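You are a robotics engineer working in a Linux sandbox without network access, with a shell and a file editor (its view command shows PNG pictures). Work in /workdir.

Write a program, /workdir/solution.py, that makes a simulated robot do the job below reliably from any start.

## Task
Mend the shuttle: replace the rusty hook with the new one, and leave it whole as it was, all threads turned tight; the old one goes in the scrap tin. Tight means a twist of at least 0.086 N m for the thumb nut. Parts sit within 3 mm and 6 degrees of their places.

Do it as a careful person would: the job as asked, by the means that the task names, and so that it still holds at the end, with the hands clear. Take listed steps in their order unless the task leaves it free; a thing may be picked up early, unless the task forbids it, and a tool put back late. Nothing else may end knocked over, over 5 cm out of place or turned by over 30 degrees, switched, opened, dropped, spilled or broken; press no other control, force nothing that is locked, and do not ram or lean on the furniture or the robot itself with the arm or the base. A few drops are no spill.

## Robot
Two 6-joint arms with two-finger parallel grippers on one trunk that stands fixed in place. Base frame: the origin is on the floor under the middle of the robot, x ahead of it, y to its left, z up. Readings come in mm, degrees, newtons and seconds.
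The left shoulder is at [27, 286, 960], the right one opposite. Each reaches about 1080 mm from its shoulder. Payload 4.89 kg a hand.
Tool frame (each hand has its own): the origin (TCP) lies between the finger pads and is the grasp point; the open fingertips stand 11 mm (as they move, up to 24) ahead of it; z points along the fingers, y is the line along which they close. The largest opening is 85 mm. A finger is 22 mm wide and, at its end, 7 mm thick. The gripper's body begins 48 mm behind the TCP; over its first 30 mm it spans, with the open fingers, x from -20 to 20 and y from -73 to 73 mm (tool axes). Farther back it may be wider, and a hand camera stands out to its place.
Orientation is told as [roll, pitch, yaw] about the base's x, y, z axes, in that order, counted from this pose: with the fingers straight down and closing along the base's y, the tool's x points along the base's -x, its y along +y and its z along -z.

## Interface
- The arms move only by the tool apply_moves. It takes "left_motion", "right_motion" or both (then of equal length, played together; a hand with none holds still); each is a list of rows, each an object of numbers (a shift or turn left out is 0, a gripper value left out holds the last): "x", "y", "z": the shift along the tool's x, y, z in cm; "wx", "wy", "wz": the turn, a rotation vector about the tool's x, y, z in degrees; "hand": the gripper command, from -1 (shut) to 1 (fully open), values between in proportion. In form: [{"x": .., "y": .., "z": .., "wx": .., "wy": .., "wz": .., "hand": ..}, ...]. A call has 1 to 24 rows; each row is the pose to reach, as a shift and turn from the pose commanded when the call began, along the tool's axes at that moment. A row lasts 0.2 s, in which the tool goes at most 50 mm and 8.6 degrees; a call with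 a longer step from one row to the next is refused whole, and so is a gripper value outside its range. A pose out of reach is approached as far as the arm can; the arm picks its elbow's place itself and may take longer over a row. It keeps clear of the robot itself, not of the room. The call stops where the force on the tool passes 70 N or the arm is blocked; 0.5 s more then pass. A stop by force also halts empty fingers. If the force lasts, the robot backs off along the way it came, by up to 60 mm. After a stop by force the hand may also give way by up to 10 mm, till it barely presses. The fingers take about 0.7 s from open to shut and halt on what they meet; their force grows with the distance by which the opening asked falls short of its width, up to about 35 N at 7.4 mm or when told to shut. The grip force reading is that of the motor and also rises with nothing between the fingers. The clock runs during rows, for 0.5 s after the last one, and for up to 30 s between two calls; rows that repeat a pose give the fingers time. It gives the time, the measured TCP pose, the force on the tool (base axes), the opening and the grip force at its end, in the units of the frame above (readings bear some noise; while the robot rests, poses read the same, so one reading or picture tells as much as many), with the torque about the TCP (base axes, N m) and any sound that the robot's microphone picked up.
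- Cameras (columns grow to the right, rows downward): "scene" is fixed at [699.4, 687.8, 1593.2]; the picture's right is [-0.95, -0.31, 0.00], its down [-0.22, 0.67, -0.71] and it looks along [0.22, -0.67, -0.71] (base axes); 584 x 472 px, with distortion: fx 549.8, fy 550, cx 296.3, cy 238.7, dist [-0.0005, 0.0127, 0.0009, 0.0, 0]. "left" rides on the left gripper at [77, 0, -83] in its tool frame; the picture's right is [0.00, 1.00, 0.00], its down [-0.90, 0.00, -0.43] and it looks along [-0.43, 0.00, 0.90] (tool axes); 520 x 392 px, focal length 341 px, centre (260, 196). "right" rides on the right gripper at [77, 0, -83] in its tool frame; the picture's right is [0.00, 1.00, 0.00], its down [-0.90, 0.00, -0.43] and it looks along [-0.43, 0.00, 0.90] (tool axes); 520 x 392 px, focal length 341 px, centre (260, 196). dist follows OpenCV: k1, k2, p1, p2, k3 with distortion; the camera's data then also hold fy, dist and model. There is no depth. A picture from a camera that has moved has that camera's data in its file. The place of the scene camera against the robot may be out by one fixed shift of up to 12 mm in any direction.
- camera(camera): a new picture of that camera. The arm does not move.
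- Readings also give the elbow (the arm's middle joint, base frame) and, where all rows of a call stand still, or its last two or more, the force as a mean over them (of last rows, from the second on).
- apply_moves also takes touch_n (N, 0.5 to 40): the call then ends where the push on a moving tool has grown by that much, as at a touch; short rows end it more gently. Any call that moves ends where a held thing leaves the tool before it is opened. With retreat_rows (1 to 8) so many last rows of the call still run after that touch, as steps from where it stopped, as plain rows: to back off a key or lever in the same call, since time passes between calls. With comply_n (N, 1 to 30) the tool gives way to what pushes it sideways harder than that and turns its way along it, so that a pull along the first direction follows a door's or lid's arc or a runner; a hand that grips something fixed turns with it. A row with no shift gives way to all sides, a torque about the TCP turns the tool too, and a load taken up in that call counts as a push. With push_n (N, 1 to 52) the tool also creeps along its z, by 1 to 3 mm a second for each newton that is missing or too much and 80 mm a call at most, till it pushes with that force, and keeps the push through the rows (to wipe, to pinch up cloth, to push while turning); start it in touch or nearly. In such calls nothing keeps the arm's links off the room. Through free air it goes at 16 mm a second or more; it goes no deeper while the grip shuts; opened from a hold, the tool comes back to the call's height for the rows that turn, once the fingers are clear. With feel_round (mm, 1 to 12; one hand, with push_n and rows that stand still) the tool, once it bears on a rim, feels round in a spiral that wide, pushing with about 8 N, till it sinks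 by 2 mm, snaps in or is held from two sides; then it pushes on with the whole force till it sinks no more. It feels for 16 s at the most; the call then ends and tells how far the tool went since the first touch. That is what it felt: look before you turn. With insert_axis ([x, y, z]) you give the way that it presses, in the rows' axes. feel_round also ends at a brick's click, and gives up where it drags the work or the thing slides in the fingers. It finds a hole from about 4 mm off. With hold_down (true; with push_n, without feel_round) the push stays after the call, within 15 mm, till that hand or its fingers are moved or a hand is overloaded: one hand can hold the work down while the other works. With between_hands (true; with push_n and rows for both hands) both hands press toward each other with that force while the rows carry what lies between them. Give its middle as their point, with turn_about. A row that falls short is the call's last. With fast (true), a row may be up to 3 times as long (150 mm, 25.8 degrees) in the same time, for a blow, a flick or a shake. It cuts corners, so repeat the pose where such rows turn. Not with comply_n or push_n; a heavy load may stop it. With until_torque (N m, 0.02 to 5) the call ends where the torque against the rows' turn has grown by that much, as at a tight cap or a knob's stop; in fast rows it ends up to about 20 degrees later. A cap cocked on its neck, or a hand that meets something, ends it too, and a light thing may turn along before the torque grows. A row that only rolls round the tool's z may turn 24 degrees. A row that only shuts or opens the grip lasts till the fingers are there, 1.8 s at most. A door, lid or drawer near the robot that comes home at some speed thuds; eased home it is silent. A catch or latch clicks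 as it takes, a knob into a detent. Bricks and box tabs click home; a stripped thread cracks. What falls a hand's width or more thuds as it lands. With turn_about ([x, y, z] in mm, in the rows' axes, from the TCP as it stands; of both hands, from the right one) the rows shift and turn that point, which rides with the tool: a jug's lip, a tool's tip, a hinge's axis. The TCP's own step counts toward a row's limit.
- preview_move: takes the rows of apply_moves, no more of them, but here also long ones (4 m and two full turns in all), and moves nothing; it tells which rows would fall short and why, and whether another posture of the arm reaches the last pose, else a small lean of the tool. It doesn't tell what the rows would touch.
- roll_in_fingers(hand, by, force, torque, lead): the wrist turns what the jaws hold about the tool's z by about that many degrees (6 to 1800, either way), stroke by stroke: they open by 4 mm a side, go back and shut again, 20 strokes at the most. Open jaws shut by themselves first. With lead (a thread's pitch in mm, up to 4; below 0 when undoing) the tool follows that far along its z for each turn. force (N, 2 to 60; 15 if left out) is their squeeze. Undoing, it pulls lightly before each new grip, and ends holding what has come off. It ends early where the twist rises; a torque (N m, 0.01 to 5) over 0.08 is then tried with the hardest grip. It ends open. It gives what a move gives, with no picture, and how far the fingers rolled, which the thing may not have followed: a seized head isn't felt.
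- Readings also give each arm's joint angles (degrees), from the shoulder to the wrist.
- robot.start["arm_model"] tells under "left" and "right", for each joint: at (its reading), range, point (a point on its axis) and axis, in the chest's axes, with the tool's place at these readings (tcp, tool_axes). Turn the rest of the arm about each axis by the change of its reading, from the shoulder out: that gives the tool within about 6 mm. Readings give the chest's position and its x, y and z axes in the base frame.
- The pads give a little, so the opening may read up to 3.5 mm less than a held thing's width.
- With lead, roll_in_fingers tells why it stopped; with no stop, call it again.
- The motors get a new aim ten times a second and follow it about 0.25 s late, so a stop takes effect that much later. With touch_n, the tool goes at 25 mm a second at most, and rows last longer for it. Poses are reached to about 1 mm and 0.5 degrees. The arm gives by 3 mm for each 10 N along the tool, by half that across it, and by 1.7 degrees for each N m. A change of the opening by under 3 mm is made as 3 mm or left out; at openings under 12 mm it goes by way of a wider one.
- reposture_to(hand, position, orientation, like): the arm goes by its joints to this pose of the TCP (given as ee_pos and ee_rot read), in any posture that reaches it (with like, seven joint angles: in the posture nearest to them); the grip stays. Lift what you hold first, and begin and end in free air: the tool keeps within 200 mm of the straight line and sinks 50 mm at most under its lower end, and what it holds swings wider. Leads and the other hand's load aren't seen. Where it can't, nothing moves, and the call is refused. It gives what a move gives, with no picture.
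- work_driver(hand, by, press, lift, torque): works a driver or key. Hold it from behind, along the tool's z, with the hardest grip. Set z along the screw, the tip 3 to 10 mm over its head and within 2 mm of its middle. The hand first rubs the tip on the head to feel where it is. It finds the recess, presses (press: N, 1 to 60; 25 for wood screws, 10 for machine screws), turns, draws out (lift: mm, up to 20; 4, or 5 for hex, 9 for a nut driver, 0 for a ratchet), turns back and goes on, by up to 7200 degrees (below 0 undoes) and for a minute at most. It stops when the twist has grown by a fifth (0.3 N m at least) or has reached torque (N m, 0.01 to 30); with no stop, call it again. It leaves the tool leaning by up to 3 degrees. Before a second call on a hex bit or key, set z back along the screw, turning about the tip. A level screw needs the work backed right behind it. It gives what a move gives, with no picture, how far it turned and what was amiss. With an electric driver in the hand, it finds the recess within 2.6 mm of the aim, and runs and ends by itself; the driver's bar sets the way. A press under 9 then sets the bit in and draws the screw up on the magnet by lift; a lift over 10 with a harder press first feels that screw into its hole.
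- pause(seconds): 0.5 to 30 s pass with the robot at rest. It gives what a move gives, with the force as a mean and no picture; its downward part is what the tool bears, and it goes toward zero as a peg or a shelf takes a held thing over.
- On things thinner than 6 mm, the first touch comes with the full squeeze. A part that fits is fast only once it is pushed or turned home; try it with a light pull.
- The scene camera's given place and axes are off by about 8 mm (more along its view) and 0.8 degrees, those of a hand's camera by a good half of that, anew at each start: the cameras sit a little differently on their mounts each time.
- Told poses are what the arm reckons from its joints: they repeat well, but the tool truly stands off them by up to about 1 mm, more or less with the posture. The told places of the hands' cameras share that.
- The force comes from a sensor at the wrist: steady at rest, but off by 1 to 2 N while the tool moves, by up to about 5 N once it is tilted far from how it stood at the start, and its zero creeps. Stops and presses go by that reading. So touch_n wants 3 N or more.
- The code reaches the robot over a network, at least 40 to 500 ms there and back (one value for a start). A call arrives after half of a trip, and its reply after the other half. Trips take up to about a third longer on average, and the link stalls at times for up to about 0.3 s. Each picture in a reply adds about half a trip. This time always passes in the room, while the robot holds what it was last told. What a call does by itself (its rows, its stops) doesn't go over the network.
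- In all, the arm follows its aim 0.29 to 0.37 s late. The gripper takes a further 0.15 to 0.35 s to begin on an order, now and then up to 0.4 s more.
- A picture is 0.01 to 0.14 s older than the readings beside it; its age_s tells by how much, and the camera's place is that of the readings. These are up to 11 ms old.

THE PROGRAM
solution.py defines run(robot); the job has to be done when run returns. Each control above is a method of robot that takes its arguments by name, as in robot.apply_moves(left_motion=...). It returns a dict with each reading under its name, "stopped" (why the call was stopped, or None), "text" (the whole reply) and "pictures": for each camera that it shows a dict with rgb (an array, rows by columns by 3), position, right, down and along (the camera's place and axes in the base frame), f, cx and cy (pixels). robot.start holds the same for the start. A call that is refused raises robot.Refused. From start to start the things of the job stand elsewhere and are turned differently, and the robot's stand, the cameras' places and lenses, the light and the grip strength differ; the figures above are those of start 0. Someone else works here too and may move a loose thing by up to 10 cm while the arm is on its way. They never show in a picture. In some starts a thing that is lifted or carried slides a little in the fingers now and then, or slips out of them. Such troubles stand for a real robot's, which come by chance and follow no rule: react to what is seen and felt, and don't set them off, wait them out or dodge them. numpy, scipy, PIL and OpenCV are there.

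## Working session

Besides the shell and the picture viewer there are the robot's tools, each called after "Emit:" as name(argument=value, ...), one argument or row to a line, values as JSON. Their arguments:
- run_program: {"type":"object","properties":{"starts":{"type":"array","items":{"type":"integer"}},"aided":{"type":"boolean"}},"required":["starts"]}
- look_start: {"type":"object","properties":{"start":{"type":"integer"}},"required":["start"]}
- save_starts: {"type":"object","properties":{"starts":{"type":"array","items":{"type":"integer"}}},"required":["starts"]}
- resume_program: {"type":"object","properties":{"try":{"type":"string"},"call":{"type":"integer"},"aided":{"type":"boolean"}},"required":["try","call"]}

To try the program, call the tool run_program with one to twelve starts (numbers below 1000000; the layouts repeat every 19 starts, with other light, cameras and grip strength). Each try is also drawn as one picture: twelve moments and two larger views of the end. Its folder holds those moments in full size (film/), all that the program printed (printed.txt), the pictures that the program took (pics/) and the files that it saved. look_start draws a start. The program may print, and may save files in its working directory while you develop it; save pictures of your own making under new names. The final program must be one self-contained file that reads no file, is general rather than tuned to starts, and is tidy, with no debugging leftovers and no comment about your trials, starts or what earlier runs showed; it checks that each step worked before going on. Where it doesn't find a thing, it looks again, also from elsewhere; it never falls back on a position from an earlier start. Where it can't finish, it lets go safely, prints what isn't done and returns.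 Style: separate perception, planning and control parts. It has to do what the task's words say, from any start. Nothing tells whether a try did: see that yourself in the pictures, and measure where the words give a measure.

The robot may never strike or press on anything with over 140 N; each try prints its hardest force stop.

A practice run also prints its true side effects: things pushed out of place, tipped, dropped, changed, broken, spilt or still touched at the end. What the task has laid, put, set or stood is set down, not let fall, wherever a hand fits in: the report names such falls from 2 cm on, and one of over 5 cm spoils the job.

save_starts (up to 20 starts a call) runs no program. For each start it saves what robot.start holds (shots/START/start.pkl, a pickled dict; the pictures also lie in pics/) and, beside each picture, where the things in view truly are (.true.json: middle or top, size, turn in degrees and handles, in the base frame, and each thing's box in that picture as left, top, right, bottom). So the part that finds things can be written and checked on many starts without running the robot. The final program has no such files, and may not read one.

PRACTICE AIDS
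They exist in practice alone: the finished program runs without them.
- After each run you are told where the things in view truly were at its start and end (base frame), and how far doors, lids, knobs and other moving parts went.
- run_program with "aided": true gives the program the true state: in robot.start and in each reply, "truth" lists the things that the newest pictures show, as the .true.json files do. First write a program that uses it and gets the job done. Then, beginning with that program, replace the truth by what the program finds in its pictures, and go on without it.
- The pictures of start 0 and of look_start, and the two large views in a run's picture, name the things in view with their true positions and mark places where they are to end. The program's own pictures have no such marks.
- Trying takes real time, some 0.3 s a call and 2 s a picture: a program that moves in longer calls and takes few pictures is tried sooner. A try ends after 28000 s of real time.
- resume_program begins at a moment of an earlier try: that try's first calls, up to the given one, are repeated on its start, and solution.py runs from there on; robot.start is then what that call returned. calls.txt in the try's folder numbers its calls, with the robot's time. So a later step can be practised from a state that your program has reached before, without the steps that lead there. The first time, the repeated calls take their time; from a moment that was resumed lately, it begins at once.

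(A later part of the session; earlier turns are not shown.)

```bash
cd /workdir; head -c 29000 src/f_control.py
```

```text
# =============================================================================
# Control
# =============================================================================
BRISK, STEADY, GENTLE, FEELING = 200.0, 100.0, 25.0, 10.0   # speeds in mm a second
TIGHT = 0.086               # N m
RUN_DOWN = 1400.0           # the least turn that brings a nut down its stud
LOOKOUTS = [("left", stance((620, 250, 1080), 0)), ("left", stance((700, 150, 1080), 0, -15)),
            ("right", stance((600, -120, 1080), 0)), ("right", stance((640, -300, 1080), 0)),
            ("right", stance((700, 0, 1080), 0, -15)), ("left", stance((560, 400, 1080), 0))]


class Mishap(Exception):
    """A step went wrong, but can be tried again."""


class Failure(Exception):
    """The job can't be finished."""


class Link:
    """The robot, its last readings and what it has heard."""

    def __init__(self, robot):
        self.robot, self.reply, self.heard = robot, robot.start, ""

    def call(self, control, **arguments):
        """Use a control; gives why it stopped early, or an empty text."""
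        self.reply = getattr(self.robot, control)(**arguments)
        self.heard += "".join(line for line in self.reply["text"].splitlines() if line.startswith("heard"))
        return self.reply["stopped"] or ""


class Arm:
    """One arm with its gripper and camera."""

    def __init__(self, link, side):
        self.link, self.side, self.mount = link, side, CAMERA_MOUNT

    def reading(self, name):
        return self.link.reply[f"{self.side}_{name}"]

    @property
    def tool(self):
        return Pose(self.reading("ee_pos"), turn(*self.reading("ee_rot")) @ DOWN)

    @property
    def width(self):
        return self.reading("width")

    def play(self, rows, **options):
        return self.link.call("apply_moves", **{f"{self.side}_motion": rows}, **options)

    def move(self, goal, speed, **options):
        """Go straight to a tool pose; gives why the arm stopped early, if it did."""
        while True:
            back, rows = self.tool.inverse(), []
            poses = between(self.side, self.tool, goal, 0.2 * speed, np.clip(0.05 * speed, 2, 8))
            for pose in poses[:22]:
                step = back * pose
                values = np.r_[step.p / 10, Rotation.from_matrix(step.R).as_rotvec(degrees=True)]
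                rows.append(dict(zip(("x", "y", "z", "wx", "wy", "wz"), values.tolist())))
            stopped = self.play(rows + rows[-1:], **options)
            if stopped or np.greater(self.tool.gap(pose), (8, 5)).any():
                return stopped or "it fell short"
            if len(poses) <= 22:
                return ""

    def rise(self, height, speed=STEADY / 2, **options):
        """Go straight up; tells whether that worked.  After a push the
        arm's aim lies deeper than the tool, so it may take more than one go."""
        goal = self.tool.shifted(UP * height)
        for _ in range(3):
            if self.tool.p[2] > goal.p[2] - 1 or self.move(goal, speed, **options).startswith("stopped"):
                break
        return self.tool.p[2] > goal.p[2] - 3

    def grip(self, opening):
        self.play([{"hand": min(opening / 42.5 - 1, 1.0)}])

    def push(self, force, rows=10, **options):
        return self.play([{}] * rows, push_n=force, **options)

    def roll(self, **options):
        """Roll what the fingers hold till that stops by itself; gives why it did, and how far it went."""
        stopped, angle = "", 0.0
        for _ in range(6):
            stopped = self.link.call("roll_in_fingers", hand=self.side, force=20, **options)
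            angle += sum(map(float, re.findall(r"fingers rolled: (-?[\d.]+)", self.link.reply["text"])))
            if stopped:
                break
        return stopped, angle

    def picture(self):
        return self.link.robot.camera(camera=self.side)["pictures"][self.side]

    def look(self):
        return View(self.picture(), self.tool, self.width, self.mount)

    def calibrate(self):
        pictures = []
        for opening in (20, 50, 85):
            self.grip(opening)
            pictures.append((self.picture(), self.width))
        self.mount = calibrate_mount(pictures)


class Handler:
    """Finds parts and moves them about, with one arm at a time."""

    def __init__(self, robot):
        self.link, self.bench = Link(robot), Bench()
        self.arms = {side: Arm(self.link, side) for side in SIDES}
        self.arm = self.arms["right"]
        self.held = None                    # the grasp of the part in the fingers
        self.shuttle_touched = False        # since it was last looked at

    # ---- the empty hand -----------------------------------------------------
    def travel(self, side, goal, opening):
        """Bring an empty hand over everything to a pose, feeling its way down."""
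        if side != self.arm.side:
            self.travel(self.arm.side, REST[self.arm.side], 85)
            self.arm = self.arms[side]
        arm = self.arm
        offset = arm.tool.p - goal.p
        if np.hypot(*offset[:2]) > 12 or arm.tool.gap(goal)[1] > 25:
            for stop in [goal] if plan_travel(self.bench, side, arm.tool, goal) else [REST[side], goal]:
                self.cross_over(stop)
        elif offset[2] < 0:
            arm.rise(-offset[2])
        if abs(arm.width - opening) > 2.5:
            arm.grip(opening)
        if np.greater(arm.tool.gap(goal), 1.5).any() and arm.move(goal, GENTLE, touch_n=6):
            arm.rise(10)
            raise Mishap("the hand met something on its way down")

    def cross_over(self, goal):
        arm = self.arm
        route = plan_travel(self.bench, arm.side, arm.tool, goal)
        if not route:
            raise Mishap("the hand has no way to go")
        arm.rise(route[0].p[2] - arm.tool.p[2], STEADY)
        for pose in route[1:]:
            pose = pose.shifted(UP * max(goal.p[2] - pose.p[2], 0))
            if np.greater(arm.tool.gap(pose), 1.5).any() and arm.move(pose, BRISK).startswith("stopped"):
                raise Mishap("the hand met something on its way")

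    def look_from(self, side, tool, opening=85):
        self.travel(side, tool, opening)
        return self.arm.look()

    # ---- looking ------------------------------------------------------------
    def survey(self):
        """Find the machine, the tall things, the tin and the new hook."""
        bench, views = self.bench, []
        for arm in self.arms.values():
            arm.calibrate()
        for part in (*bench.keepers, bench.old_hook):
            bench.place(part, part.seat)
        pose = None
        for side, tool in LOOKOUTS:
            if side != self.arm.side:
                self.arm.move(REST[self.arm.side], BRISK)
                self.arm = self.arms[side]
            self.arm.move(tool, BRISK)
            views.append(self.arm.look())
            pose = find_machine(views[-1]) if len(views) >= 3 else None
            if pose:
                break
        if not pose:
            raise Failure("the sewing machine isn't to be seen")
        bench.move_machine(pose)
        bench.worker = min(SIDES, key=lambda side: posture(side, self.over_shuttle()).stretch + 60 * SIDES[side])
        bench.tall = find_tall_things(views, bench)
        self.look_at_shuttle(height_spread=5)
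        for part in (bench.tin, bench.new_hook):
            part.last = bench.machine.shifted(bench.machine.R @ (0, 200, 0))
            sightings = [lead for view in views for lead in leads(view, bench, part) if lead.score > SEEN]
            sighting = max(sightings, key=lambda s: s.evidence, default=None)
            if sighting:
                bench.place(part, sighting.pose)
            else:
                self.search(part)

    def over_shuttle(self, yaw=WORK_YAW):
        return stance(self.bench.machine((0, 0, 162)), self.bench.machine.yaw + yaw)

    def look_at_shuttle(self, yaws=(WORK_YAW,), height_spread=FIXED):
        """Measure where the machine stands, for it slides when pushed; gives the pictures."""
        bench = self.bench
        known = bench.machine
        for lookout in (None, *LOOKOUTS[2:5]):
            guess = find_machine(self.look_from(*lookout)) if lookout else known
            if not guess:
                continue
            bench.move_machine(guess.shifted(UP * (bench.level - guess.p[2])))
            views = [self.look_from(bench.worker, self.over_shuttle(yaw), 70) for yaw in yaws]
            pose = track_machine(views, bench, height_spread)
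            bench.move_machine(pose or known)
            if pose:
                self.shuttle_touched = False
                return views
        raise Failure("the shuttle isn't to be seen")

    def inspect(self, part, place):
        """Look at a place from nearby, from two or three sides; gives the best sighting of the part, if any."""
        views, found, sighting = [], [], None
        for viewpoint in itertools.islice(viewpoints(self.bench, self.arm.side, place, 80), 3):
            views.append(self.look_from(*viewpoint))
            found.append(leads(views[-1], self.bench, part))
            sighting = locate(views, found, self.bench, part) if len(views) > 1 else None
            if sighting and sighting.score > SURE:
                break
        return sighting

    def likely_places(self, part):
        """Where a part was last, and then what seems to be it when looked for from farther off."""
        bench = self.bench
        last = np.r_[part.last.p[:2], bench.terrain().height(part.last.p[None], 12.0) + part.kind.height / 2]
        yield last
        tried = []
        for viewpoint in itertools.chain(itertools.islice(viewpoints(bench, self.arm.side, last, 240), 3), LOOKOUTS):
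            for lead in leads(self.look_from(*viewpoint), bench, part)[:2]:
                if lead.score > 0.25 and all(np.linalg.norm(lead.pose.p - place) > 25 for place in tried):
                    tried.append(lead.pose.p)
                    yield lead.pose.p

    def search(self, part):
        """Find a part, wherever and however it lies."""
        self.bench.place(part, None)
        sightings = []
        for place in self.likely_places(part):
            sightings += filter(None, [self.inspect(part, place)])
            if sightings and sightings[-1].score > CLEAR:
                break
        best = max(sightings, key=lambda s: s.score, default=None)
        if not best or best.score < FAINT:
            raise Failure(f"the {part.name} isn't to be seen")
        self.bench.place(part, best.pose)

    # ---- taking -------------------------------------------------------------
    def approach(self, part, target):
        """Come over a part, as it lies now, ready to take it; gives the grasp."""
        bench = self.bench
        for _ in range(6):
            searched = [thing for thing in bench.parts if not thing.pose]
            for thing in searched:
                self.search(thing)
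            if self.shuttle_touched and (target is in_seat or not part.seated):
                self.look_at_shuttle()
            grasp, planned = plan_grasp(bench, part, target, self.arm.side), part.pose
            if not grasp:
                self.drag_clear(part)
                continue
            part.tries.append(grasp.tool)
            view = self.look_from(grasp.side, grasp.tool.shifted(UP * HOVER), grasp.opening)
            if part.seated:
                machine = track_machine([view], bench)
                if machine:
                    bench.move_machine(machine)
                else:
                    view, = self.look_at_shuttle()
            bench.place(part, confirm(view, bench, part) or (part.pose if part in searched else None))
            if part.pose and np.less(part.pose.gap(planned), (4, 13)).all():
                grasp.tool = part.pose * planned.inverse() * grasp.tool
                self.travel(grasp.side, grasp.tool.shifted(UP * HOVER), grasp.opening)
                return grasp
            part.tries.pop()
        raise Mishap("it doesn't stay where it was seen")

    def drag_clear(self, part):
        """Drag a part that is hemmed in over the table, with shut fingers on its top."""
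        drag = plan_drag(self.bench, part)
        if not drag:
            raise Failure(f"no hand can get at the {part.name}")
        side, start, end = drag
        self.travel(side, start.shifted(UP * 12), 0)
        self.arm.move(start.shifted(-8 * UP), FEELING, touch_n=3)
        self.arm.move(self.arm.tool.shifted(end.p - start.p - UP), GENTLE, touch_n=15)
        self.arm.rise(HOVER)
        self.bench.place(part, part.pose.shifted(end.p - start.p))
        self.bench.place(part, None)

    def take(self, grasp):
        arm, part = self.arm, grasp.part
        self.shuttle_touched |= part.seated
        arm.move(grasp.tool, 0.8 * GENTLE, touch_n=5)
        if arm.tool.gap(grasp.tool)[0] > 3:
            self.bench.place(part, None)
            raise Mishap("the fingers met something")
        place = (arm.tool.inverse() * grasp.tool)(grasp.hold.p)
        if part.seated and part.fastening == "thread":
            if "come off" not in arm.roll(by=-1800, lead=-0.8)[0]:
                raise Mishap("it hasn't come off its thread")
        else:
            arm.grip(0)
        self.held = replace(grasp, hold=Pose(place * (1, 0, 1), grasp.hold.R))
        self.bench.place(part, None)
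        self.check_grip()
        if arm.tool.gap(grasp.tool)[1] > 10:       # the wrist is wound up from unscrewing
            self.lift(arm.tool.p[2] + 14)
            arm.move(Pose(arm.tool.p, grasp.tool.R), BRISK)
            self.check_grip()

    def check_grip(self):
        self.held.part.last = self.arm.tool * self.held.hold
        if not -2.5 < self.arm.width - self.held.width < 3.5:
            self.held = None
            self.link.call("pause", seconds=1.5)
            raise Mishap("it isn't between the fingers")

    # ---- the loaded hand ----------------------------------------------------
    def aim(self, target):
        landing = target(self.bench, self.held)
        if not landing:
            raise Mishap("it can't be put down from this hold")
        return landing

    def carry(self, target):
        """Bring the load over its landing, and see how it sits in the fingers by then."""
        arm, held = self.arm, self.held
        route = plan_carry(self.bench, held, arm.tool, self.aim(target).tool)
        if not route:
            raise Mishap("it can't be brought there")
        self.lift(route[0].p[2])
        for pose in route[1:]:
            if np.greater(arm.tool.gap(pose), 1.5).any():
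                stopped = arm.move(pose, STEADY)
                self.check_grip()
                if stopped:
                    raise Mishap("the hand met something on its way")
        view = arm.look()
        hold = measure_hold(view, self.bench, held.part, held.hold)
        held.hold = hold or held.hold
        return view, hold is not None

    def lift(self, z):
        """Draw the load straight up; if it catches, give way to the side."""
        arm, pull = self.arm, 40 if self.held.part.fastening == "snap" else 15
        for options in ({"touch_n": pull}, {"touch_n": 30, "comply_n": 3}):
            risen = arm.rise(z - arm.tool.p[2], 0.8 * GENTLE, **options)
            self.check_grip()
            if risen:
                return
        raise Mishap("it is stuck")

    def let_go(self, pose):
        self.arm.grip(self.held.width + 12)
        self.bench.place(self.held.part, pose)
        self.held = None

    def set_down(self, target):
        """Stand the load in the row or in the tin."""
        arm, bench, part = self.arm, self.bench, self.held.part
        view, _ = self.carry(target)
        if target is in_tin:
            bench.place(bench.tin, confirm(view, bench, bench.tin, reach=20))
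            if not bench.tin.pose:
                raise Mishap("the tin isn't where it was")
        landing = self.aim(target)
        if np.hypot(*(landing.tool.p - arm.tool.p)[:2]) > 4 or arm.tool.gap(landing.tool)[1] > 8:
            self.carry(target)
            landing = self.aim(target)
        z = landing.tool.p[2]
        touched = arm.move(landing.tool.shifted(-6 * UP), FEELING, touch_n=4)
        self.check_grip()
        if arm.tool.p[2] > z + 3:
            arm.push(8, insert_axis=(-arm.tool.R[2]).tolist())
        if not touched or arm.tool.p[2] > z + 6:
            bench.unfit.append(landing.pose.p)
            raise Mishap("the place isn't free")
        self.let_go(landing.pose)
        arm.rise(HOVER)
        bench.place(part, confirm(arm.look(), bench, part, reach=12))
        if not part.pose:
            raise Mishap("it doesn't stand where it was put")

    def transfer(self, part, target, put):
        """Take a part and put it in its next place, mending whatever goes wrong on the way.
        Where no one hold serves for both, the part is stood in the row and taken anew."""
        part.tries.clear()
        for _ in range(10):
            try:
                if self.held:
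                    self.set_down(in_row)
                    if target is in_row:
                        return
                self.take(self.approach(part, target))
                if self.held.target is target:
                    return put(target)
            except Mishap as mishap:
                print(f"{part.name}: {mishap}")
                if not self.held and self.arm.width > 5:
                    self.arm.grip(self.arm.width + 8)
        raise Failure(f"the {part.name} couldn't be put in its place")


class Mender(Handler):
    """Takes the shuttle apart and builds it up again."""

    def fit(self, target):
        """Put the load in its seat and fasten it."""
        arm, bench, part = self.arm, self.bench, self.held.part
        for _ in range(2):
            if not self.carry(target)[1]:
                raise Mishap("it sits askew in the fingers")
            landing = self.aim(target)
            entry = bench.terrain().overlap(landing.pose(part.kind.points), 2.0)
            arm.move(landing.tool.shifted(UP * (entry + 2.5)), GENTLE, touch_n=5)
            self.check_grip()
            self.shuttle_touched, self.link.heard = True, ""
            if self.sink(landing.tool):
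                break
        else:
            raise Mishap("it doesn't go into its seat")
        resting = landing.pose
        if part.fastening == "thread":
            self.screw_on()
        else:
            self.let_go(resting)
        if part.fastening == "snap":
            self.press_home(part)
        bench.place(part, resting.shifted(-UP * part.proud))
        view, = self.look_at_shuttle()
        bench.place(part, confirm(view, bench, part))
        if not part.seated:
            raise Mishap("it isn't in its seat")

    def sink(self, tool):
        """Push the load down to that tool pose, feeling round for the way in if it stands on a rim."""
        arm = self.arm
        snug = 1.2 if self.held.part.fastening == "thread" else 2.2

        def settle():
            for _ in range(5):
                before = arm.tool.p[2]
                arm.push(5, rows=14, comply_n=2)
                self.check_grip()
                if before - arm.tool.p[2] < 1 or arm.tool.p[2] < tool.p[2] + 0.7:
                    break
            return arm.tool.p[2] - tool.p[2]

        gap = settle()
        if gap < snug:
            return gap > -3.5
        held = "held from two sides" in arm.push(8, rows=2, feel_round=3)
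        self.check_grip()
        return held and settle() < 3.2

    def screw_on(self):
        """Run the held nut down its stud and turn it tight."""
        self.held, rolled = None, 0.0
        for _ in range(3):
            stopped, angle = self.arm.roll(by=1800, lead=0.8, torque=0.12)
            rolled += angle
            if "twist" not in stopped:
                break
            if self.turn_tight() > 1.6 * TIGHT and rolled > RUN_DOWN:
                return
        raise Mishap("it doesn't turn tight")

    def turn_tight(self):
        """Turn the nut between the open fingers with the hardest grip; gives the greatest twist."""
        arm = self.arm
        opening = arm.width
        arm.move(stance(arm.tool.p, self.bench.machine.yaw + WORK_YAW), BRISK)
        arm.grip(0)
        zero, greatest = arm.reading("wrist_torque")[2], 0.0
        for _ in range(22):
            arm.play([{"wz": 4.0}])
            greatest = max(greatest, arm.reading("wrist_torque")[2] - zero)
            if greatest > 2 * TIGHT:
                break
        arm.grip(opening + 2)
        return greatest

    def press_home(self, part):
        """Press on a part's top with shut fingers till it is heard to snap in."""
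        arm = self.arm
        top = stance(part.pose.p + UP * (part.kind.height / 2 + fingertip(0)), self.bench.machine.yaw + WORK_YAW)
        arm.move(top.shifted(12 * UP), STEADY / 2)
        arm.grip(0)
        arm.move(top.shifted(-5 * UP), FEELING, touch_n=4)
        for force in (14, 21, 28, 34, 40):
            if "snap" not in self.link.heard:
                arm.push(force, rows=8)
        arm.grip(12)
        arm.rise(12)
        if "snap" not in self.link.heard:
            raise Mishap("it doesn't snap in")

    def align_beak(self):
        """Turn the new hook in its seat till its beak lies where it belongs."""
        bench, hook = self.bench, self.bench.new_hook
        for _ in range(5):
            yaw = beak_yaw(self.look_at_shuttle((-WORK_YAW, 0, WORK_YAW)), bench, hook)
            if abs(yaw) <= 2:
                return
            start, end = plan_twist(bench, hook, yaw)
            with contextlib.suppress(Mishap):
                self.travel(bench.worker, start.shifted(UP * HOVER), round(hook.kind.width) + 12)
                self.travel(bench.worker, start, round(hook.kind.width) + 12)
                self.arm.grip(0)
                self.arm.move(Pose(self.arm.tool.p, end.R), STEADY, until_torque=0.5)
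                self.arm.grip(hook.kind.width + 12)
        print("The new hook's beak may be out of line.")

    def steps(self):
        """The job, as (what is to be done, the call that does it)."""
        bench = self.bench

        def move(part, target, put):
            return functools.partial(self.transfer, part, target, put)

        yield "look over the table", self.survey
        for part in bench.keepers:
            yield f"take off the {part.name}", move(part, in_row, self.set_down)
            if part is bench.cover:
                yield "measure the open shuttle", lambda: self.look_at_shuttle((0, WORK_YAW), height_spread=2)
        yield "put the rusty hook in the tin", move(bench.old_hook, in_tin, self.set_down)
        yield "look at the new hook", lambda: self.search(bench.new_hook)
        for part in (bench.new_hook, *reversed(bench.keepers)):
            yield f"fit the {part.name}", move(part, in_seat, self.fit)
            if part is bench.new_hook:
                yield "line up the hook's beak", self.align_beak

    def stand_clear(self):
        """Set down whatever is still held, and take the hand away."""
        for _ in range(3):
            with contextlib.suppress(Mishap):
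                if self.held:
                    self.set_down(in_row)
        if self.held:
            self.arm.move(self.arm.tool.shifted(-200 * UP), FEELING, touch_n=4)
            self.let_go(None)
        with contextlib.suppress(Mishap):
            self.travel(self.arm.side, REST[self.arm.side], 85)


def run(robot):
    mender = Mender(robot)
    steps = list(mender.steps())
    try:
        while steps:
            steps[0][1]()
            steps.pop(0)
        print("The shuttle is mended, and the rusty hook is in the tin.")
    except (Mishap, Failure, robot.Refused) as trouble:
        print(f"Stopped: {trouble}. Not done: {', '.join(name for name, _ in steps)}.")
    mender.stand_clear()
```

```bash
cd /workdir; cat dev/wrap.py dev/inject.py dev/lib.py dev/build.sh dev/ed.py dev/ctx.sh dev/show.sh; ls runs | tail -70 | tr '\n' ' '
```

```text
# ---- development wrapper ----
import pickle as _pk, time as _time, traceback as _tb
_f=open('log.txt','w'); np.set_printoptions(suppress=True,precision=1)
def _log(*a): print(*a,file=_f,flush=True)
_st={'n':0,'truth':[],'calls':0,'job':None}
def _ps(p): return 'None' if p is None else '%s y%.1f t%.0f'%(np.round(p.p,1),p.yaw,p.tilt)
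_call=Link.call
def _call2(s,control,**k):
    r=_call(s,control,**k); _st['calls']+=1
    side=k.get('hand') or ('left' if 'left_motion' in k else 'right'); R=s.reply
    ex=[l[:100] for l in R['text'].split('\n') if not l.startswith(('time_s','left_','right_','chest','left joints','right joints','stops so far')) and 'changed by as much' not in l]
    opt={a:b for a,b in k.items() if 'motion' not in a and a!='hand'}
    _log('      c%d %.0f %s %s %s w%.1f F%s T%.2f'%(_st['calls'],R['time_s'],side[0],R[side+'_ee_pos'],R[side+'_ee_rot'],R[side+'_width'],R[side+'_ft_force'],R[side+'_wrist_torque'][2]),opt or '',ex or '')
    return r
Link.call=_call2
def _picture(s):
    r=s.link.robot.camera(camera=s.side); _st['calls']+=1; _st['n']+=1; pic=dict(r['pictures'][s.side]); rgb=pic.pop('rgb')
    _st['truth']=r.get('truth',[]); j=_st['job']; b=j.bench
    st=dict(machine=(b.machine.p,b.machine.R),parts={p.name:(p.pose and (p.pose.p,p.pose.R),p.last and (p.last.p,p.last.R),p.seated) for p in b.parts},tall=[t.outline for t in b.tall],
            load=j.held and j.held.part.name,hold=j.held and (j.held.hold.p,j.held.hold.R),mount=(s.mount.p,s.mount.R),worker=b.worker)
    import sys; fr=sys._getframe(1); names=[]
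    while fr:
        if fr.f_code.co_name in('calibrate','survey','look_at_shuttle','search','inspect','approach','carry','set_down','fit','align_beak'): names.append(fr.f_code.co_name)
        fr=fr.f_back
    tag={'calibrate':'cal'}.get(names[0],names[0]) if names else 'x'
    _pk.dump(dict(pic=pic,side=s.side,p=s.tool.p,rpy=s.reading('ee_rot'),w=s.width,truth=_st['truth'],tag=tag,t=s.link.reply['time_s'],state=st),open('v%03d_%s.pkl'%(_st['n'],tag),'wb'))
    cv2.imwrite('v%03d_%s.png'%(_st['n'],tag),rgb[...,::-1]); _log('    v%03d %s c%d'%(_st['n'],tag,_st['calls']))
    return r['pictures'][s.side]
Arm.picture=_picture
def _true(part,near):
    c=[t for t in _st['truth'] if (part.name.split()[-1] in t['name'] if 'hook' not in part.name else t['name']==part.name) and ('case' in t['name'])==('case' in part.name) and 'centre' in t]
    if not c: return ''
    t=min(c,key=lambda t:np.linalg.norm(np.array(t['centre'])-near)); return '| true %s y%.0f t%s'%(t['centre'],wrap(t['yaw']+90),t.get('tilt'))
def _trace(name,fmt):
    f=globals()[name]
    def g(*a,**k):
        t=_time.process_time(); r=f(*a,**k); _log('   ',name,fmt(r,*a),'(%.1fs)'%(_time.process_time()-t)); return r
    globals()[name]=g
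_trace('confirm',lambda r,v,b,p,*a:'%s %s sc %s %s'%(p.name,_ps(r),r and '%.2f'%rate([v],p.kind.shape,r,b.things(p)).score,_true(p,p.pose.p)))
_trace('leads',lambda r,v,b,p,*a:'%s %s %s'%(p.name,'; '.join('%s %.2f'%(_ps(s.pose),s.score) for s in r[:2]),_true(p,p.last.p)))
_trace('locate',lambda r,v,f,b,p,*a:'%s %s %s'%(p.name,_ps(r and r.pose),r and '%.2f'%r.score))
_trace('measure_hold',lambda r,v,b,p,h:'%s %s -> %s world %s %s'%(p.name,np.round(h.p,1),r and np.round(r.p,1),_ps(r and v.tool*r),_true(p,v.tool.p)))
_trace('track_machine',lambda r,*a:_ps(r)+str([(t['centre'],t['yaw']) for t in _st['truth'] if 'machine' in t['name']]))
_trace('find_machine',lambda r,*a:_ps(r))
_trace('plan_grasp',lambda r,b,p,*a:'%s %s'%(p.name,r and (r.side,np.round(r.tool.p,1),np.round(posture(r.side,r.tool).angles),r.opening)))
_transfer=Handler.transfer
def _transfer2(s,part,landing,put): _log('== %s %s'%(part.name,landing.__name__)); return _transfer(s,part,landing,put)
Handler.transfer=_transfer2
_init=Handler.__init__
def _init2(s,robot): _init(s,robot); _st['job']=s
Handler.__init__=_init2
for _c in (Mishap,Failure):
    def _mk(c):
        def i(s,*a): Exception.__init__(s,*a); _log('!! %s %s'%(c.__name__,a))
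        c.__init__=i
    _mk(_c)
_sink=Mender.sink
def _sink2(s,tool): _log('    sink to',_ps(tool)); r=_sink(s,tool); _log('    sunk',r,np.round(s.arm.tool.p-tool.p,1)); return r
Mender.sink=_sink2
_run=run
def run(robot):
    try: _run(robot)
    except Exception: _log(_tb.format_exc()); raise
    _log('END')


# ---- development: open the fingers on the way, to practise the recoveries ----
import random as _rnd
_inj={'armed':0,'gone':set(),'seen':[],'dropped':None,'rng':None}
_HAZ=1/14.
_play=Arm.play
def _play2(s,rows,**k):
    j=_st['job']
    if _inj['rng'] is None: _inj['rng']=_rnd.Random(str(s.link.robot.start['right_ee_pos'])+str(s.link.robot.start['pictures']['scene']['rgb'].sum()))
    if _inj['armed'] and j.held and not k.get('push_n') and 'x' in rows[0]:
        seat=j.bench.machine(j.held.part.seat.p)
        for i,r in enumerate(rows):
            at=s.tool*Pose(np.array([r['x'],r['y'],r['z']])*10); c=at(j.held.hold.p)
            free=np.hypot(*(c-seat)[:2])>5 or c[2]>j.bench.level+122
            if c[2]>j.bench.level+60 and free and _inj['rng'].random()<(1/70. if k.get('touch_n') else 1/16.):
                rows=[dict(q) for q in rows[:i+3]]
                for q in rows[max(i-1,0):]: q['hand']=min((s.width+7)/42.5-1,1)
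                _inj['armed']-=1; _inj['dropped']=j.held.part; _inj['seen']=[]
                _play(s,rows,**k); _log('>> DROP',j.held.part.name,'at',np.round(j.bench.machine.inverse()(s.tool(j.held.hold.p))))
                _play(s,[{'hand':min((s.width+7)/42.5-1,1)}]); _play(s,[{'hand':-1}]); j.check_grip(); return 'stopped: dropped'
    return _play(s,rows,**k)
Arm.play=_play2
_pic1=Arm.picture
def _pic2(s):
    r=_pic1(s); p=_inj['dropped']
    if p:
        c=[t for t in _st['truth'] if (p.name.split()[-1] in t['name'] if 'hook' not in p.name else t['name']==p.name) and ('case' in t['name'])==('case' in p.name) and 'centre' in t]
        c=[t for t in c if not any(o is not p and o.pose and 'nut' in o.name and 'nut' in p.name and np.linalg.norm(o.pose.p-t['centre'])<8 for o in _st['job'].bench.parts)]
        _inj['seen']+=c[:1]
    return r
Arm.picture=_pic2
_search=Handler.search
def _search2(s,part):
    if part is not _inj['dropped']: return _search(s,part)
    n0=_st['n']; err=None
    try: _search(s,part)
    except Failure as e: err=e
    t=_inj['seen'][-1] if _inj['seen'] else None; _inj['dropped']=None
    ok=bool(t and part.pose and np.linalg.norm(part.pose.p-t['centre'])<3)
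    _log('>> LANDED',part.name,t and (np.round(s.bench.machine.inverse()(t['centre'])),t['tilt']),'found',ok,_ps(part.pose),'views',n0+1,_st['n'])
    if t and not ok:
        n0=_st['n']
        for vp in itertools.islice(viewpoints(s.bench,s.arm.side,np.array(t['centre']),80),3):
            try: s.look_from(*vp)
            except Mishap: pass
        _log('>> EXTRA',part.name,t['centre'],t['tilt'],'views',n0+1,_st['n'])
    if err: raise err
Handler.search=_search2
_transfer3=Handler.transfer
def _transfer4(s,part,target,put):
    if part.name in _inj['gone']: return
    _inj['armed']=1
    try: _transfer3(s,part,target,put); _log('>> DONE',part.name)
    except Failure as e:
        _log('>> LOST',part.name,e); _inj['armed']=0
        if s.held: s.arm.move(s.arm.tool.shifted(-200*UP),GENTLE,touch_n=4); s.let_go(None)
        _inj['gone'].add(part.name); s.bench.parts.remove(part); part.seated=False
        for thing in s.bench.parts:
            if not thing.pose: _inj['gone'].add(thing.name)
        s.bench.parts[:]=[t for t in s.bench.parts if t.pose]
Handler.transfer=_transfer4
import sys,glob,os; sys.path.insert(0,'/workdir/dev')
from ds import load,views as dsviews,tile,save
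import pickle
for _f in sorted(glob.glob('/workdir/src/[a-z]_*.py')): exec(compile(open(_f).read(),_f,'exec'))
np.set_printoptions(suppress=True,precision=2,linewidth=170)
R0=np.diag([-1.,1,-1])
def pic(d): return dict(d['pic'],rgb=d['rgb'])
def toolpose(d): return Pose(d['p'],turn(*d['rpy'])@R0)
_m={}
def mount(run,side):
    f='/workdir/runs/%s/mount_%s.pkl'%(run,side)
    if (run,side) not in _m:
        if os.path.exists(f): _m[run,side]=Pose(*pickle.load(open(f,'rb')))
        else:
            ds=[d for d in map(load,sorted(glob.glob('/workdir/runs/%s/v*_cal.pkl'%run))) if d['side']==side]
            m=_m[run,side]=calibrate_mount([(pic(d),d['w']) for d in ds]); pickle.dump((m.p,m.R),open(f,'wb'))
    return _m[run,side]
def view(d,m=None): return View(pic(d),toolpose(d),d['w'],m or mount(d['file'].split('/')[3],d['side']))
def get(run,pat): return [load(f) for f in sorted(glob.glob('/workdir/runs/%s/v*_%s.pkl'%(run,pat)))]
RUNS=[r.split('/')[-1] for r in sorted(glob.glob('/workdir/runs/01[45]_start*'))]
def tpose(t): return Pose(t['centre'],turn(z=t['yaw']+90))
def truth(d,name,near=None):
    c=[t for t in d['truth'] if name in t['name'] and 'centre' in t]; near=d['p'] if near is None else near
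    return min(c,key=lambda t:np.linalg.norm(np.array(t['centre'][:2])-near[:2])) if c else None
def overlay(d,v,items,scale=3,box=None):
    box=box or (0,0,520,392); im=cv2.resize(d['rgb'][box[1]:box[3],box[0]:box[2]],None,fx=scale,fy=scale,interpolation=cv2.INTER_CUBIC)
    for k,(sh,po) in enumerate(items):
        pc=v.outline(sh,po,[it for j,it in enumerate(items) if j!=k],4)[0]
        for p in v.project(po(pc[:,0])):
            p=(p-box[:2]+0.5)*scale-0.5; cv2.circle(im,(int(p[0]*16),int(p[1]*16)),18,(0,255,0),-1,cv2.LINE_AA,4)
    return im
def around_px(v,p,h):
    u=v.project(np.array(p,float)).astype(int); u=np.clip(u,h,[520-h,392-h]); return (u[0]-h,u[1]-h,u[0]+h,u[1]+h)
def dm(m):
    return np.r_[m.p-CAMERA_MOUNT.p,Rotation.from_matrix(m.R@CAMERA_MOUNT.R.T).as_rotvec(degrees=True)]
K={'nut':(nut_kind(),'thumb nut'),'bobbin':(bobbin_kind(),'wound bobbin'),'case':(case_kind(),'bobbin case'),'new':(hook_kind('steel'),'new hook'),'old':(hook_kind('rust'),'rusty hook'),'ring':(ring_kind(),'race ring'),'cover':(cover_kind(),'shuttle cover')}
def per_edge(v,sh,po,others=(),reach=2.5):
    out={}
    items=[('c',c) for c in sh.circles]+[('r',r) for r in sh.rods]
    for k,(t,e) in enumerate(items):
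        s=Shape(sh.skin); s.solids=sh.solids; s.circles=[e] if t=='c' else []; s.rods=[e] if t=='r' else []
        eye=po.inverse()(v.camera.p); pc=s.edges(eye,3*v.mm_per_pixel(po.p)); pc=pc[v.shows(po(pc[:,0]),others)]
        if len(pc)<3: continue
        px,n=v.trace(po(pc)); q,st=v.snap(px,n,reach)
        if t=='c':
            c=np.array([0,e[2],e[1]]); d=unit(pc[:,0]-c); dr=((v.project(po(pc[:,0]+d*0.1))-px)*n).sum(1)/0.1; dz=((v.project(po(pc[:,0]+UP*0.1))-px)*n).sum(1)/0.1
            out['c r%.1f z%.1f y%.0f'%e]=np.c_[dr,dz,((q-px)*n).sum(1),st]
        else:
            d=pc[:,0]-(e[0]+e[1])/2 if e[2] and abs(e[0][0])+abs(e[1][0])==0 else pc[:,0].copy(); w=unit(e[1]-e[0]); d=d-np.outer(d@w,w); d[:,2]=0; d=unit(d)
            dr=((v.project(po(pc[:,0]+d*0.1))-px)*n).sum(1)/0.1; dz=((v.project(po(pc[:,0]+UP*0.1))-px)*n).sum(1)/0.1
            out['l %s %s'%(e[0],e[1])]=np.c_[dr,dz,((q-px)*n).sum(1),st]
    return out
def report(acc):
    for k,a in acc.items():
        a=np.concatenate(a); w=np.clip(a[:,3]/10,0,1); x=np.zeros(2)
        for _ in range(8):
            W=w/(1+((a[:,2]-a[:,:2]@x)/0.5)**2); x=np.linalg.solve(a[:,:2].T@(a[:,:2]*W[:,None])+np.diag([1,len(a)*0.02]),a[:,:2].T@(W*a[:,2]))
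        print('    ',k,'n',len(a),'dr,dz',x,'str %.0f'%np.median(a[:,3]),'mad %.2f'%np.median(abs(a[:,2]-a[:,:2]@x)))
def bench_from(d,S=None):
    """bench from the truth in a dumped view"""
    b=Bench(); T=d['truth']
    m=[t for t in T if 'machine' in t['name']]
    b.machine=Pose(np.array(m[0]['centre'])-[69,-140,67],turn(z=m[0]['yaw']+90)) if m else Pose(S)
    nuts=list(b.nuts)
    for t in T:
        n=t['name']
        p={'shuttle cover':b.cover,'bobbin case':b.case,'wound bobbin':b.bobbin,'race ring':b.ring,'rusty hook':b.old_hook,'new hook':b.new_hook}.get(n)
        if n=='thumb nut': p=nuts.pop() if t['centre'][1]>b.machine.p[1] and len(nuts)>1 else nuts.pop(0)
        if n=='scrap tin': b.tin.pose=Pose(np.array(t['top'])+[0,0,7] if 'top' in t else t['centre'],turn(z=t['yaw']+90))
        if p:
            po=Pose(t['centre'],turn(x=180 if t['tilt']>170 else 0,z=t['yaw']+90))
            if p in (b.old_hook,b.new_hook): po.p[2]+=0.5
            b.place(p,po)
    return b
def runS(run): return np.array(truth(get(run,'surveyR')[0],'cover')['centre'])-[0,0,110]
def part_of(b,kind,near):
    c={'cover':[b.cover],'case':[b.case],'bobbin':[b.bobbin],'ring':[b.ring],'old':[b.old_hook],'new':[b.new_hook],'nut':b.nuts}[kind]
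    c=[p for p in c if p.pose]
    return min(c,key=lambda p:np.linalg.norm(p.pose.p[:2]-near[:2])) if c else None
def dump(run,n): return load(glob.glob('/workdir/runs/%s/v%03d_*.pkl'%(run,n))[0])
def state(d):
    """bench and view as the program had them"""
    s=d['state']; b=Bench(); b.machine=Pose(*s['machine']); b.worker=s['worker']
    b.parts=[p for p in b.parts if p.name in s['parts']]
    for p in b.parts:
        po,la,se=s['parts'][p.name]; p.pose=po and Pose(*po); p.last=la and Pose(*la); p.seated=se
    b.tall=[Prism(o,740,1010) for o in s['tall']]
    return b,view(d,Pose(*s['mount']))
def byname(b,n): return [p for p in b.parts if p.name==n][0]
#!/bin/bash
# build.sh [extra dev files...] ; with "clean" builds the final program
cd /workdir
if [ "$1" = clean ]; then cat src/[a-z]_*.py > solution.py; else cat src/[a-z]_*.py dev/wrap.py "$@" > solution.py; fi
python -m py_compile solution.py && wc -l solution.py
def sub(p,old,new,cnt=1):
    s=open(p).read(); assert s.count(old)>=1,(p,old); open(p,'w').write(s.replace(old,new) if cnt==0 else s.replace(old,new,cnt))
def cut(p,a,b,new):
    s=open(p).read(); i=s.index(a); j=s.index(b,i); open(p,'w').write(s[:i]+new+s[j:])
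A,B,C,D,P,F=['/workdir/src/'+n+'.py' for n in ('a_geometry','b_shapes','c_perception','d_bench','e_planning','f_control')]
#!/bin/bash
# ctx.sh run [before] [after] : context around mishaps
grep -n -B${2:-12} -A${3:-8} '^!!' /workdir/runs/$1/log.txt | sed -e 's/np.float64//g' -e 's/array//g' -e 's/  */ /g' -e 's/stopped in row [0-9]* ([a-z]* hand): /STOP /' | cut -c1-210
#!/bin/bash
# show.sh run from to
sed -n "$2,$3p" /workdir/runs/$1/log.txt | sed -e 's/np.float64//g' -e 's/array//g' -e 's/  */ /g' -e 's/stopped in row [0-9]* ([a-z]* hand): /STOP /' -e "s/'//g" -e 's/, /,/g' | cut -c1-${4:-200}
021_start12 021_start13 021_start14 021_start16 021_start17 021_start18 021_start3 021_start6 021_start8 021_start9 022_start100 022_start101 022_start102 022_start103 022_start104 022_start105 022_start106 022_start107 022_start108 022_start109 022_start110 022_start111 023_start1 023_start112 023_start113 023_start114 023_start13 023_start15 023_start16 023_start17 023_start18 023_start2 023_start4 023_start7 024_start115 024_start116 024_start117 024_start118 024_start119 024_start120 024_start121 024_start122 024_start123 024_start124 024_start125 024_start18 025_start130 025_start131 025_start132 025_start133 025_start134 025_start135 025_start136 025_start137 025_start138 025_start139 025_start140 025_start141 026_start200 026_start201 026_start202 026_start203 026_start204 026_start205 026_start206 026_start207 026_start208 026_start209 026_start210 026_start211 
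```

```bash
cd /workdir; cat dev/t_plan.py dev/t_loc.py dev/t_why.py
```

```text
exec(open('/workdir/dev/lib.py').read())
import json,time
def layout(n):
    T=json.load(open('/workdir/shots/%d/pics/000_scene.true.json'%n))['things']
    for c in ('left','right'):
        T+= [t for t in json.load(open('/workdir/shots/%d/pics/000_%s.true.json'%(n,c)))['things'] if t['name'] not in [u['name'] for u in T]]
    c=[t for t in T if 'cover' in t['name']]; b=bench_from(dict(truth=[t for t in T if 'cover' not in t['name']]),np.array(c[0]['centre'])-[0,0,110] if c else None)
    for p in (*b.keepers,b.old_hook): b.place(p,b.machine*p.seat)
    b.worker=min(SIDES,key=lambda s:posture(s,stance(b.machine((0,0,162)),b.machine.yaw+90)).stretch+60*SIDES[s])
    return b
def transfer(b,p,l,st,quiet=False):
    for k in range(4):
        t=time.process_time(); g=plan_grasp(b,p,l,st['side']); t1=time.process_time()-t
        if not g:
            if not quiet: print('   NO GRASP',p.name)
            return None
        if g.side!=st['side']: st['at']=REST[g.side]
        side=st['side']=g.side
        t=time.process_time(); r0=plan_travel(b,side,st["at"],g.tool.shifted(UP*35)) or plan_travel(b,side,REST[side],g.tool.shifted(UP*35)); t2=time.process_time()-t
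        t=time.process_time(); b.place(p,None); ll=g.target
        L=ll(b,g); r=plan_carry(b,g,g.tool,L.tool); t3=time.process_time()-t
        b.place(p,L.pose if ll is not in_seat else b.machine*p.seat); st['at']=L.tool.shifted(UP*35)
        if not quiet: print('  %-16s %-5s %s rpy %s w%.0f -> %s %s rpy %s c%.0f | z %s, z %s | %.1f %.1f %.1f'%(p.name,side,(g.tool.p-b.machine.p).round(),posture(side,g.tool).angles.round(),g.width,ll.__name__[3:],(L.tool.p-b.machine.p).round(),posture(side,L.tool).angles.round(),L.cost,r0 and [round(q.p[2]-740) for q in r0[::2]],' '.join('%.0f>(%.0f,%.0f)'%(q.p[2]-740,*(q.p-b.machine.p)[:2]) for q in r[1::2]),t1,t2,t3))
        if ll is l: return k+1
    if not quiet: print('   NO END',p.name)
if __name__=='__main__':
  for n in map(int,sys.argv[1:]):
    b=layout(n); print('layout',n,b.machine.p,b.worker,'hook',b.new_hook.pose and b.new_hook.pose.p,'tin',b.tin.pose and b.tin.pose.p)
    st=dict(side='right',at=REST['right'])
    for p,l in [(p,in_row) for p in b.keepers]+[(b.old_hook,in_tin)]+[(p,in_seat) for p in (b.new_hook,*reversed(b.keepers))]: transfer(b,p,l,st)
exec(open('/workdir/dev/lib.py').read())
import time
def ps(p): return 'None' if p is None else '%s y%.0f t%.0f'%(np.round(p.p,1),p.yaw,p.tilt)
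def tr(ds,part):
    c=[t for d in ds for t in d['truth'] if (part.name.split()[-1] in t['name'] if 'hook' not in part.name else t['name']==part.name) and ('case' in t['name'])==('case' in part.name) and 'centre' in t]
    return c
def case(run,ns,name,show=None):
    ds=[dump(run,n) for n in ns]; b,_=state(ds[0]); vs=[state(d)[1] for d in ds]; p=byname(b,name); p.last=p.last or p.pose; p.pose=None; p.seated=False
    c=[t for t in tr(ds,p) if not any(o.pose and 'nut' in o.name and 'nut' in name and np.linalg.norm(o.pose.p-t['centre'])<8 for o in b.parts)]
    t0=time.process_time(); f=[leads(v,b,p) for v in vs]; t1=time.process_time(); r=locate(vs,f,b,p); t2=time.process_time()
    t=c[0] if c else None
    print(run,ns,name,'true',t and (b.machine.inverse()(t['centre']).round(),t['tilt']),'got',r and ('err %s t%.0f sc %.2f e%.2f c%.2f sh%.2f'%(t and (r.pose.p-t['centre']).round(1),r.pose.tilt,r.score,r.edges,r.colour,r.shown)),'%.0f+%.0fs'%(t1-t0,t2-t1),flush=True)
    if show is not None and r:
        for d,v in zip(ds,vs): show.append(overlay(d,v,[(p.kind.shape,r.pose)],3,around_px(v,t['centre'] if t else r.pose.p,70)))
    return b,p,r,vs
if __name__=='__main__':
    ims=[]
    for run,ns,name in (('020_start2',(19,20),'bobbin case'),('020_start2',(39,40),'outer thumb nut'),('020_start2',(66,67),'race ring'),('020_start2',(66,67,68),'race ring')): case(run,ns,name,ims)
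    save(tile(ims,4))
exec(open('/workdir/dev/lib.py').read())
import collections
def why(b,p,target=in_row):
    terrain=b.terrain(p); c=collections.Counter(); rises=[]
    for cost,g in sorted(grasp_options(b,p,'right'),key=lambda o:o[0]):
        if not accessible(terrain,g.side,g.tool): c['inaccessible']+=1; continue
        rise=max(blocked_by(terrain,g.tool,g.width,g.opening,3.0),0); rises.append(rise)
        if rise>0.4*p.kind.faces[0].depth: c['blocked']+=1; continue
        tool=g.tool.shifted(UP*rise); g=replace(g,tool=tool,hold=tool.inverse()*g.tool*g.hold)
        if c['landing']+c['route']+c['ok']>6: c['more']+=1; continue
        l=in_row(b,g)
        if not l: c['landing']+=1; continue
        c['ok' if plan_carry(b,g,tool,l.tool) else 'route']+=1
    return dict(c),np.round(sorted(rises)[:3],1)
def setpose(b,p,xyz,tilt,yaw):
    b.place(p,Pose(xyz,turn(x=tilt,z=yaw)))
if __name__=='__main__':
    for run,n,name in (('021_start9',42,'outer thumb nut'),('021_start11',22,'bobbin case'),('021_start12',15,'cover'),('021_start18',113,'cover'),('021_start18',94,'bobbin'),('021_start13',84,'outer thumb nut'),('021_start8',66,'new hook')):
        fs=sorted(glob.glob('/workdir/runs/%s/v*.pkl'%run)); d=dump(run,min(n,len(fs)))
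        print(run,n,d['tag'],{k:(v[0] and Pose(*d['state']['machine']).inverse()(v[0][0]).round().tolist()) for k,v in d['state']['parts'].items()})
```

```bash
cd /workdir; cat runs/026_start203/printed.txt; ls runs/026_start203 | head; ls runs/026_start203/pics | grep png | tail -14; grep -n "" runs/026_start203/calls.txt | tail -75 | cut -c1-150 | head -50
```

```text
cover: it sits askew in the fingers
The shuttle is mended, and the rusty hook is in the tin.
calls.txt
film
film.png
pics
printed.txt
solution.py
362_right.png
367_right.png
375_right.png
384_right.png
389_right.png
396_right.png
410_right.png
414_right.png
421_right.png
425_right.png
429_right.png
434_right.png
443_right.png
460_right.png
345:345 1332.8 s apply_moves
346:346 1333.0 s camera
347:347 1336.0 s apply_moves
348:348 1337.8 s apply_moves
349:349 1340.6 s apply_moves
350:350 1343.4 s apply_moves
351:351 1345.6 s apply_moves
352:352 1347.8 s apply_moves
353:353 1347.9 s camera
354:354 1349.6 s apply_moves
355:355 1353.4 s apply_moves
356:356 1355.2 s apply_moves
357:357 1357.7 s apply_moves
358:358 1359.3 s apply_moves
359:359 1361.7 s apply_moves
360:360 1364.0 s apply_moves
361:361 1365.7 s apply_moves
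362:362 1367.0 s apply_moves
363:363 1368.2 s apply_moves
364:364 1369.5 s apply_moves
365:365 1371.2 s apply_moves
366:366 1371.4 s camera
367:367 1374.6 s apply_moves
368:368 1377.0 s apply_moves
369:369 1382.2 s apply_moves
370:370 1382.3 s camera
371:371 1385.5 s apply_moves
372:372 1387.8 s apply_moves
373:373 1391.2 s apply_moves
374:374 1394.4 s apply_moves
375:375 1396.8 s apply_moves
376:376 1399.4 s apply_moves
377:377 1399.5 s camera
378:378 1403.6 s apply_moves
379:379 1406.0 s apply_moves
380:380 1409.3 s apply_moves
381:381 1409.4 s camera
382:382 1413.7 s apply_moves
383:383 1415.1 s apply_moves
384:384 1416.9 s apply_moves
385:385 1417.1 s camera
386:386 1421.0 s apply_moves
387:387 1426.4 s apply_moves
388:388 1427.8 s apply_moves
389:389 1433.0 s apply_moves
390:390 1433.2 s camera
391:391 1436.3 s apply_moves
392:392 1438.8 s apply_moves
393:393 1442.7 s apply_moves
394:394 1448.1 s apply_moves
```

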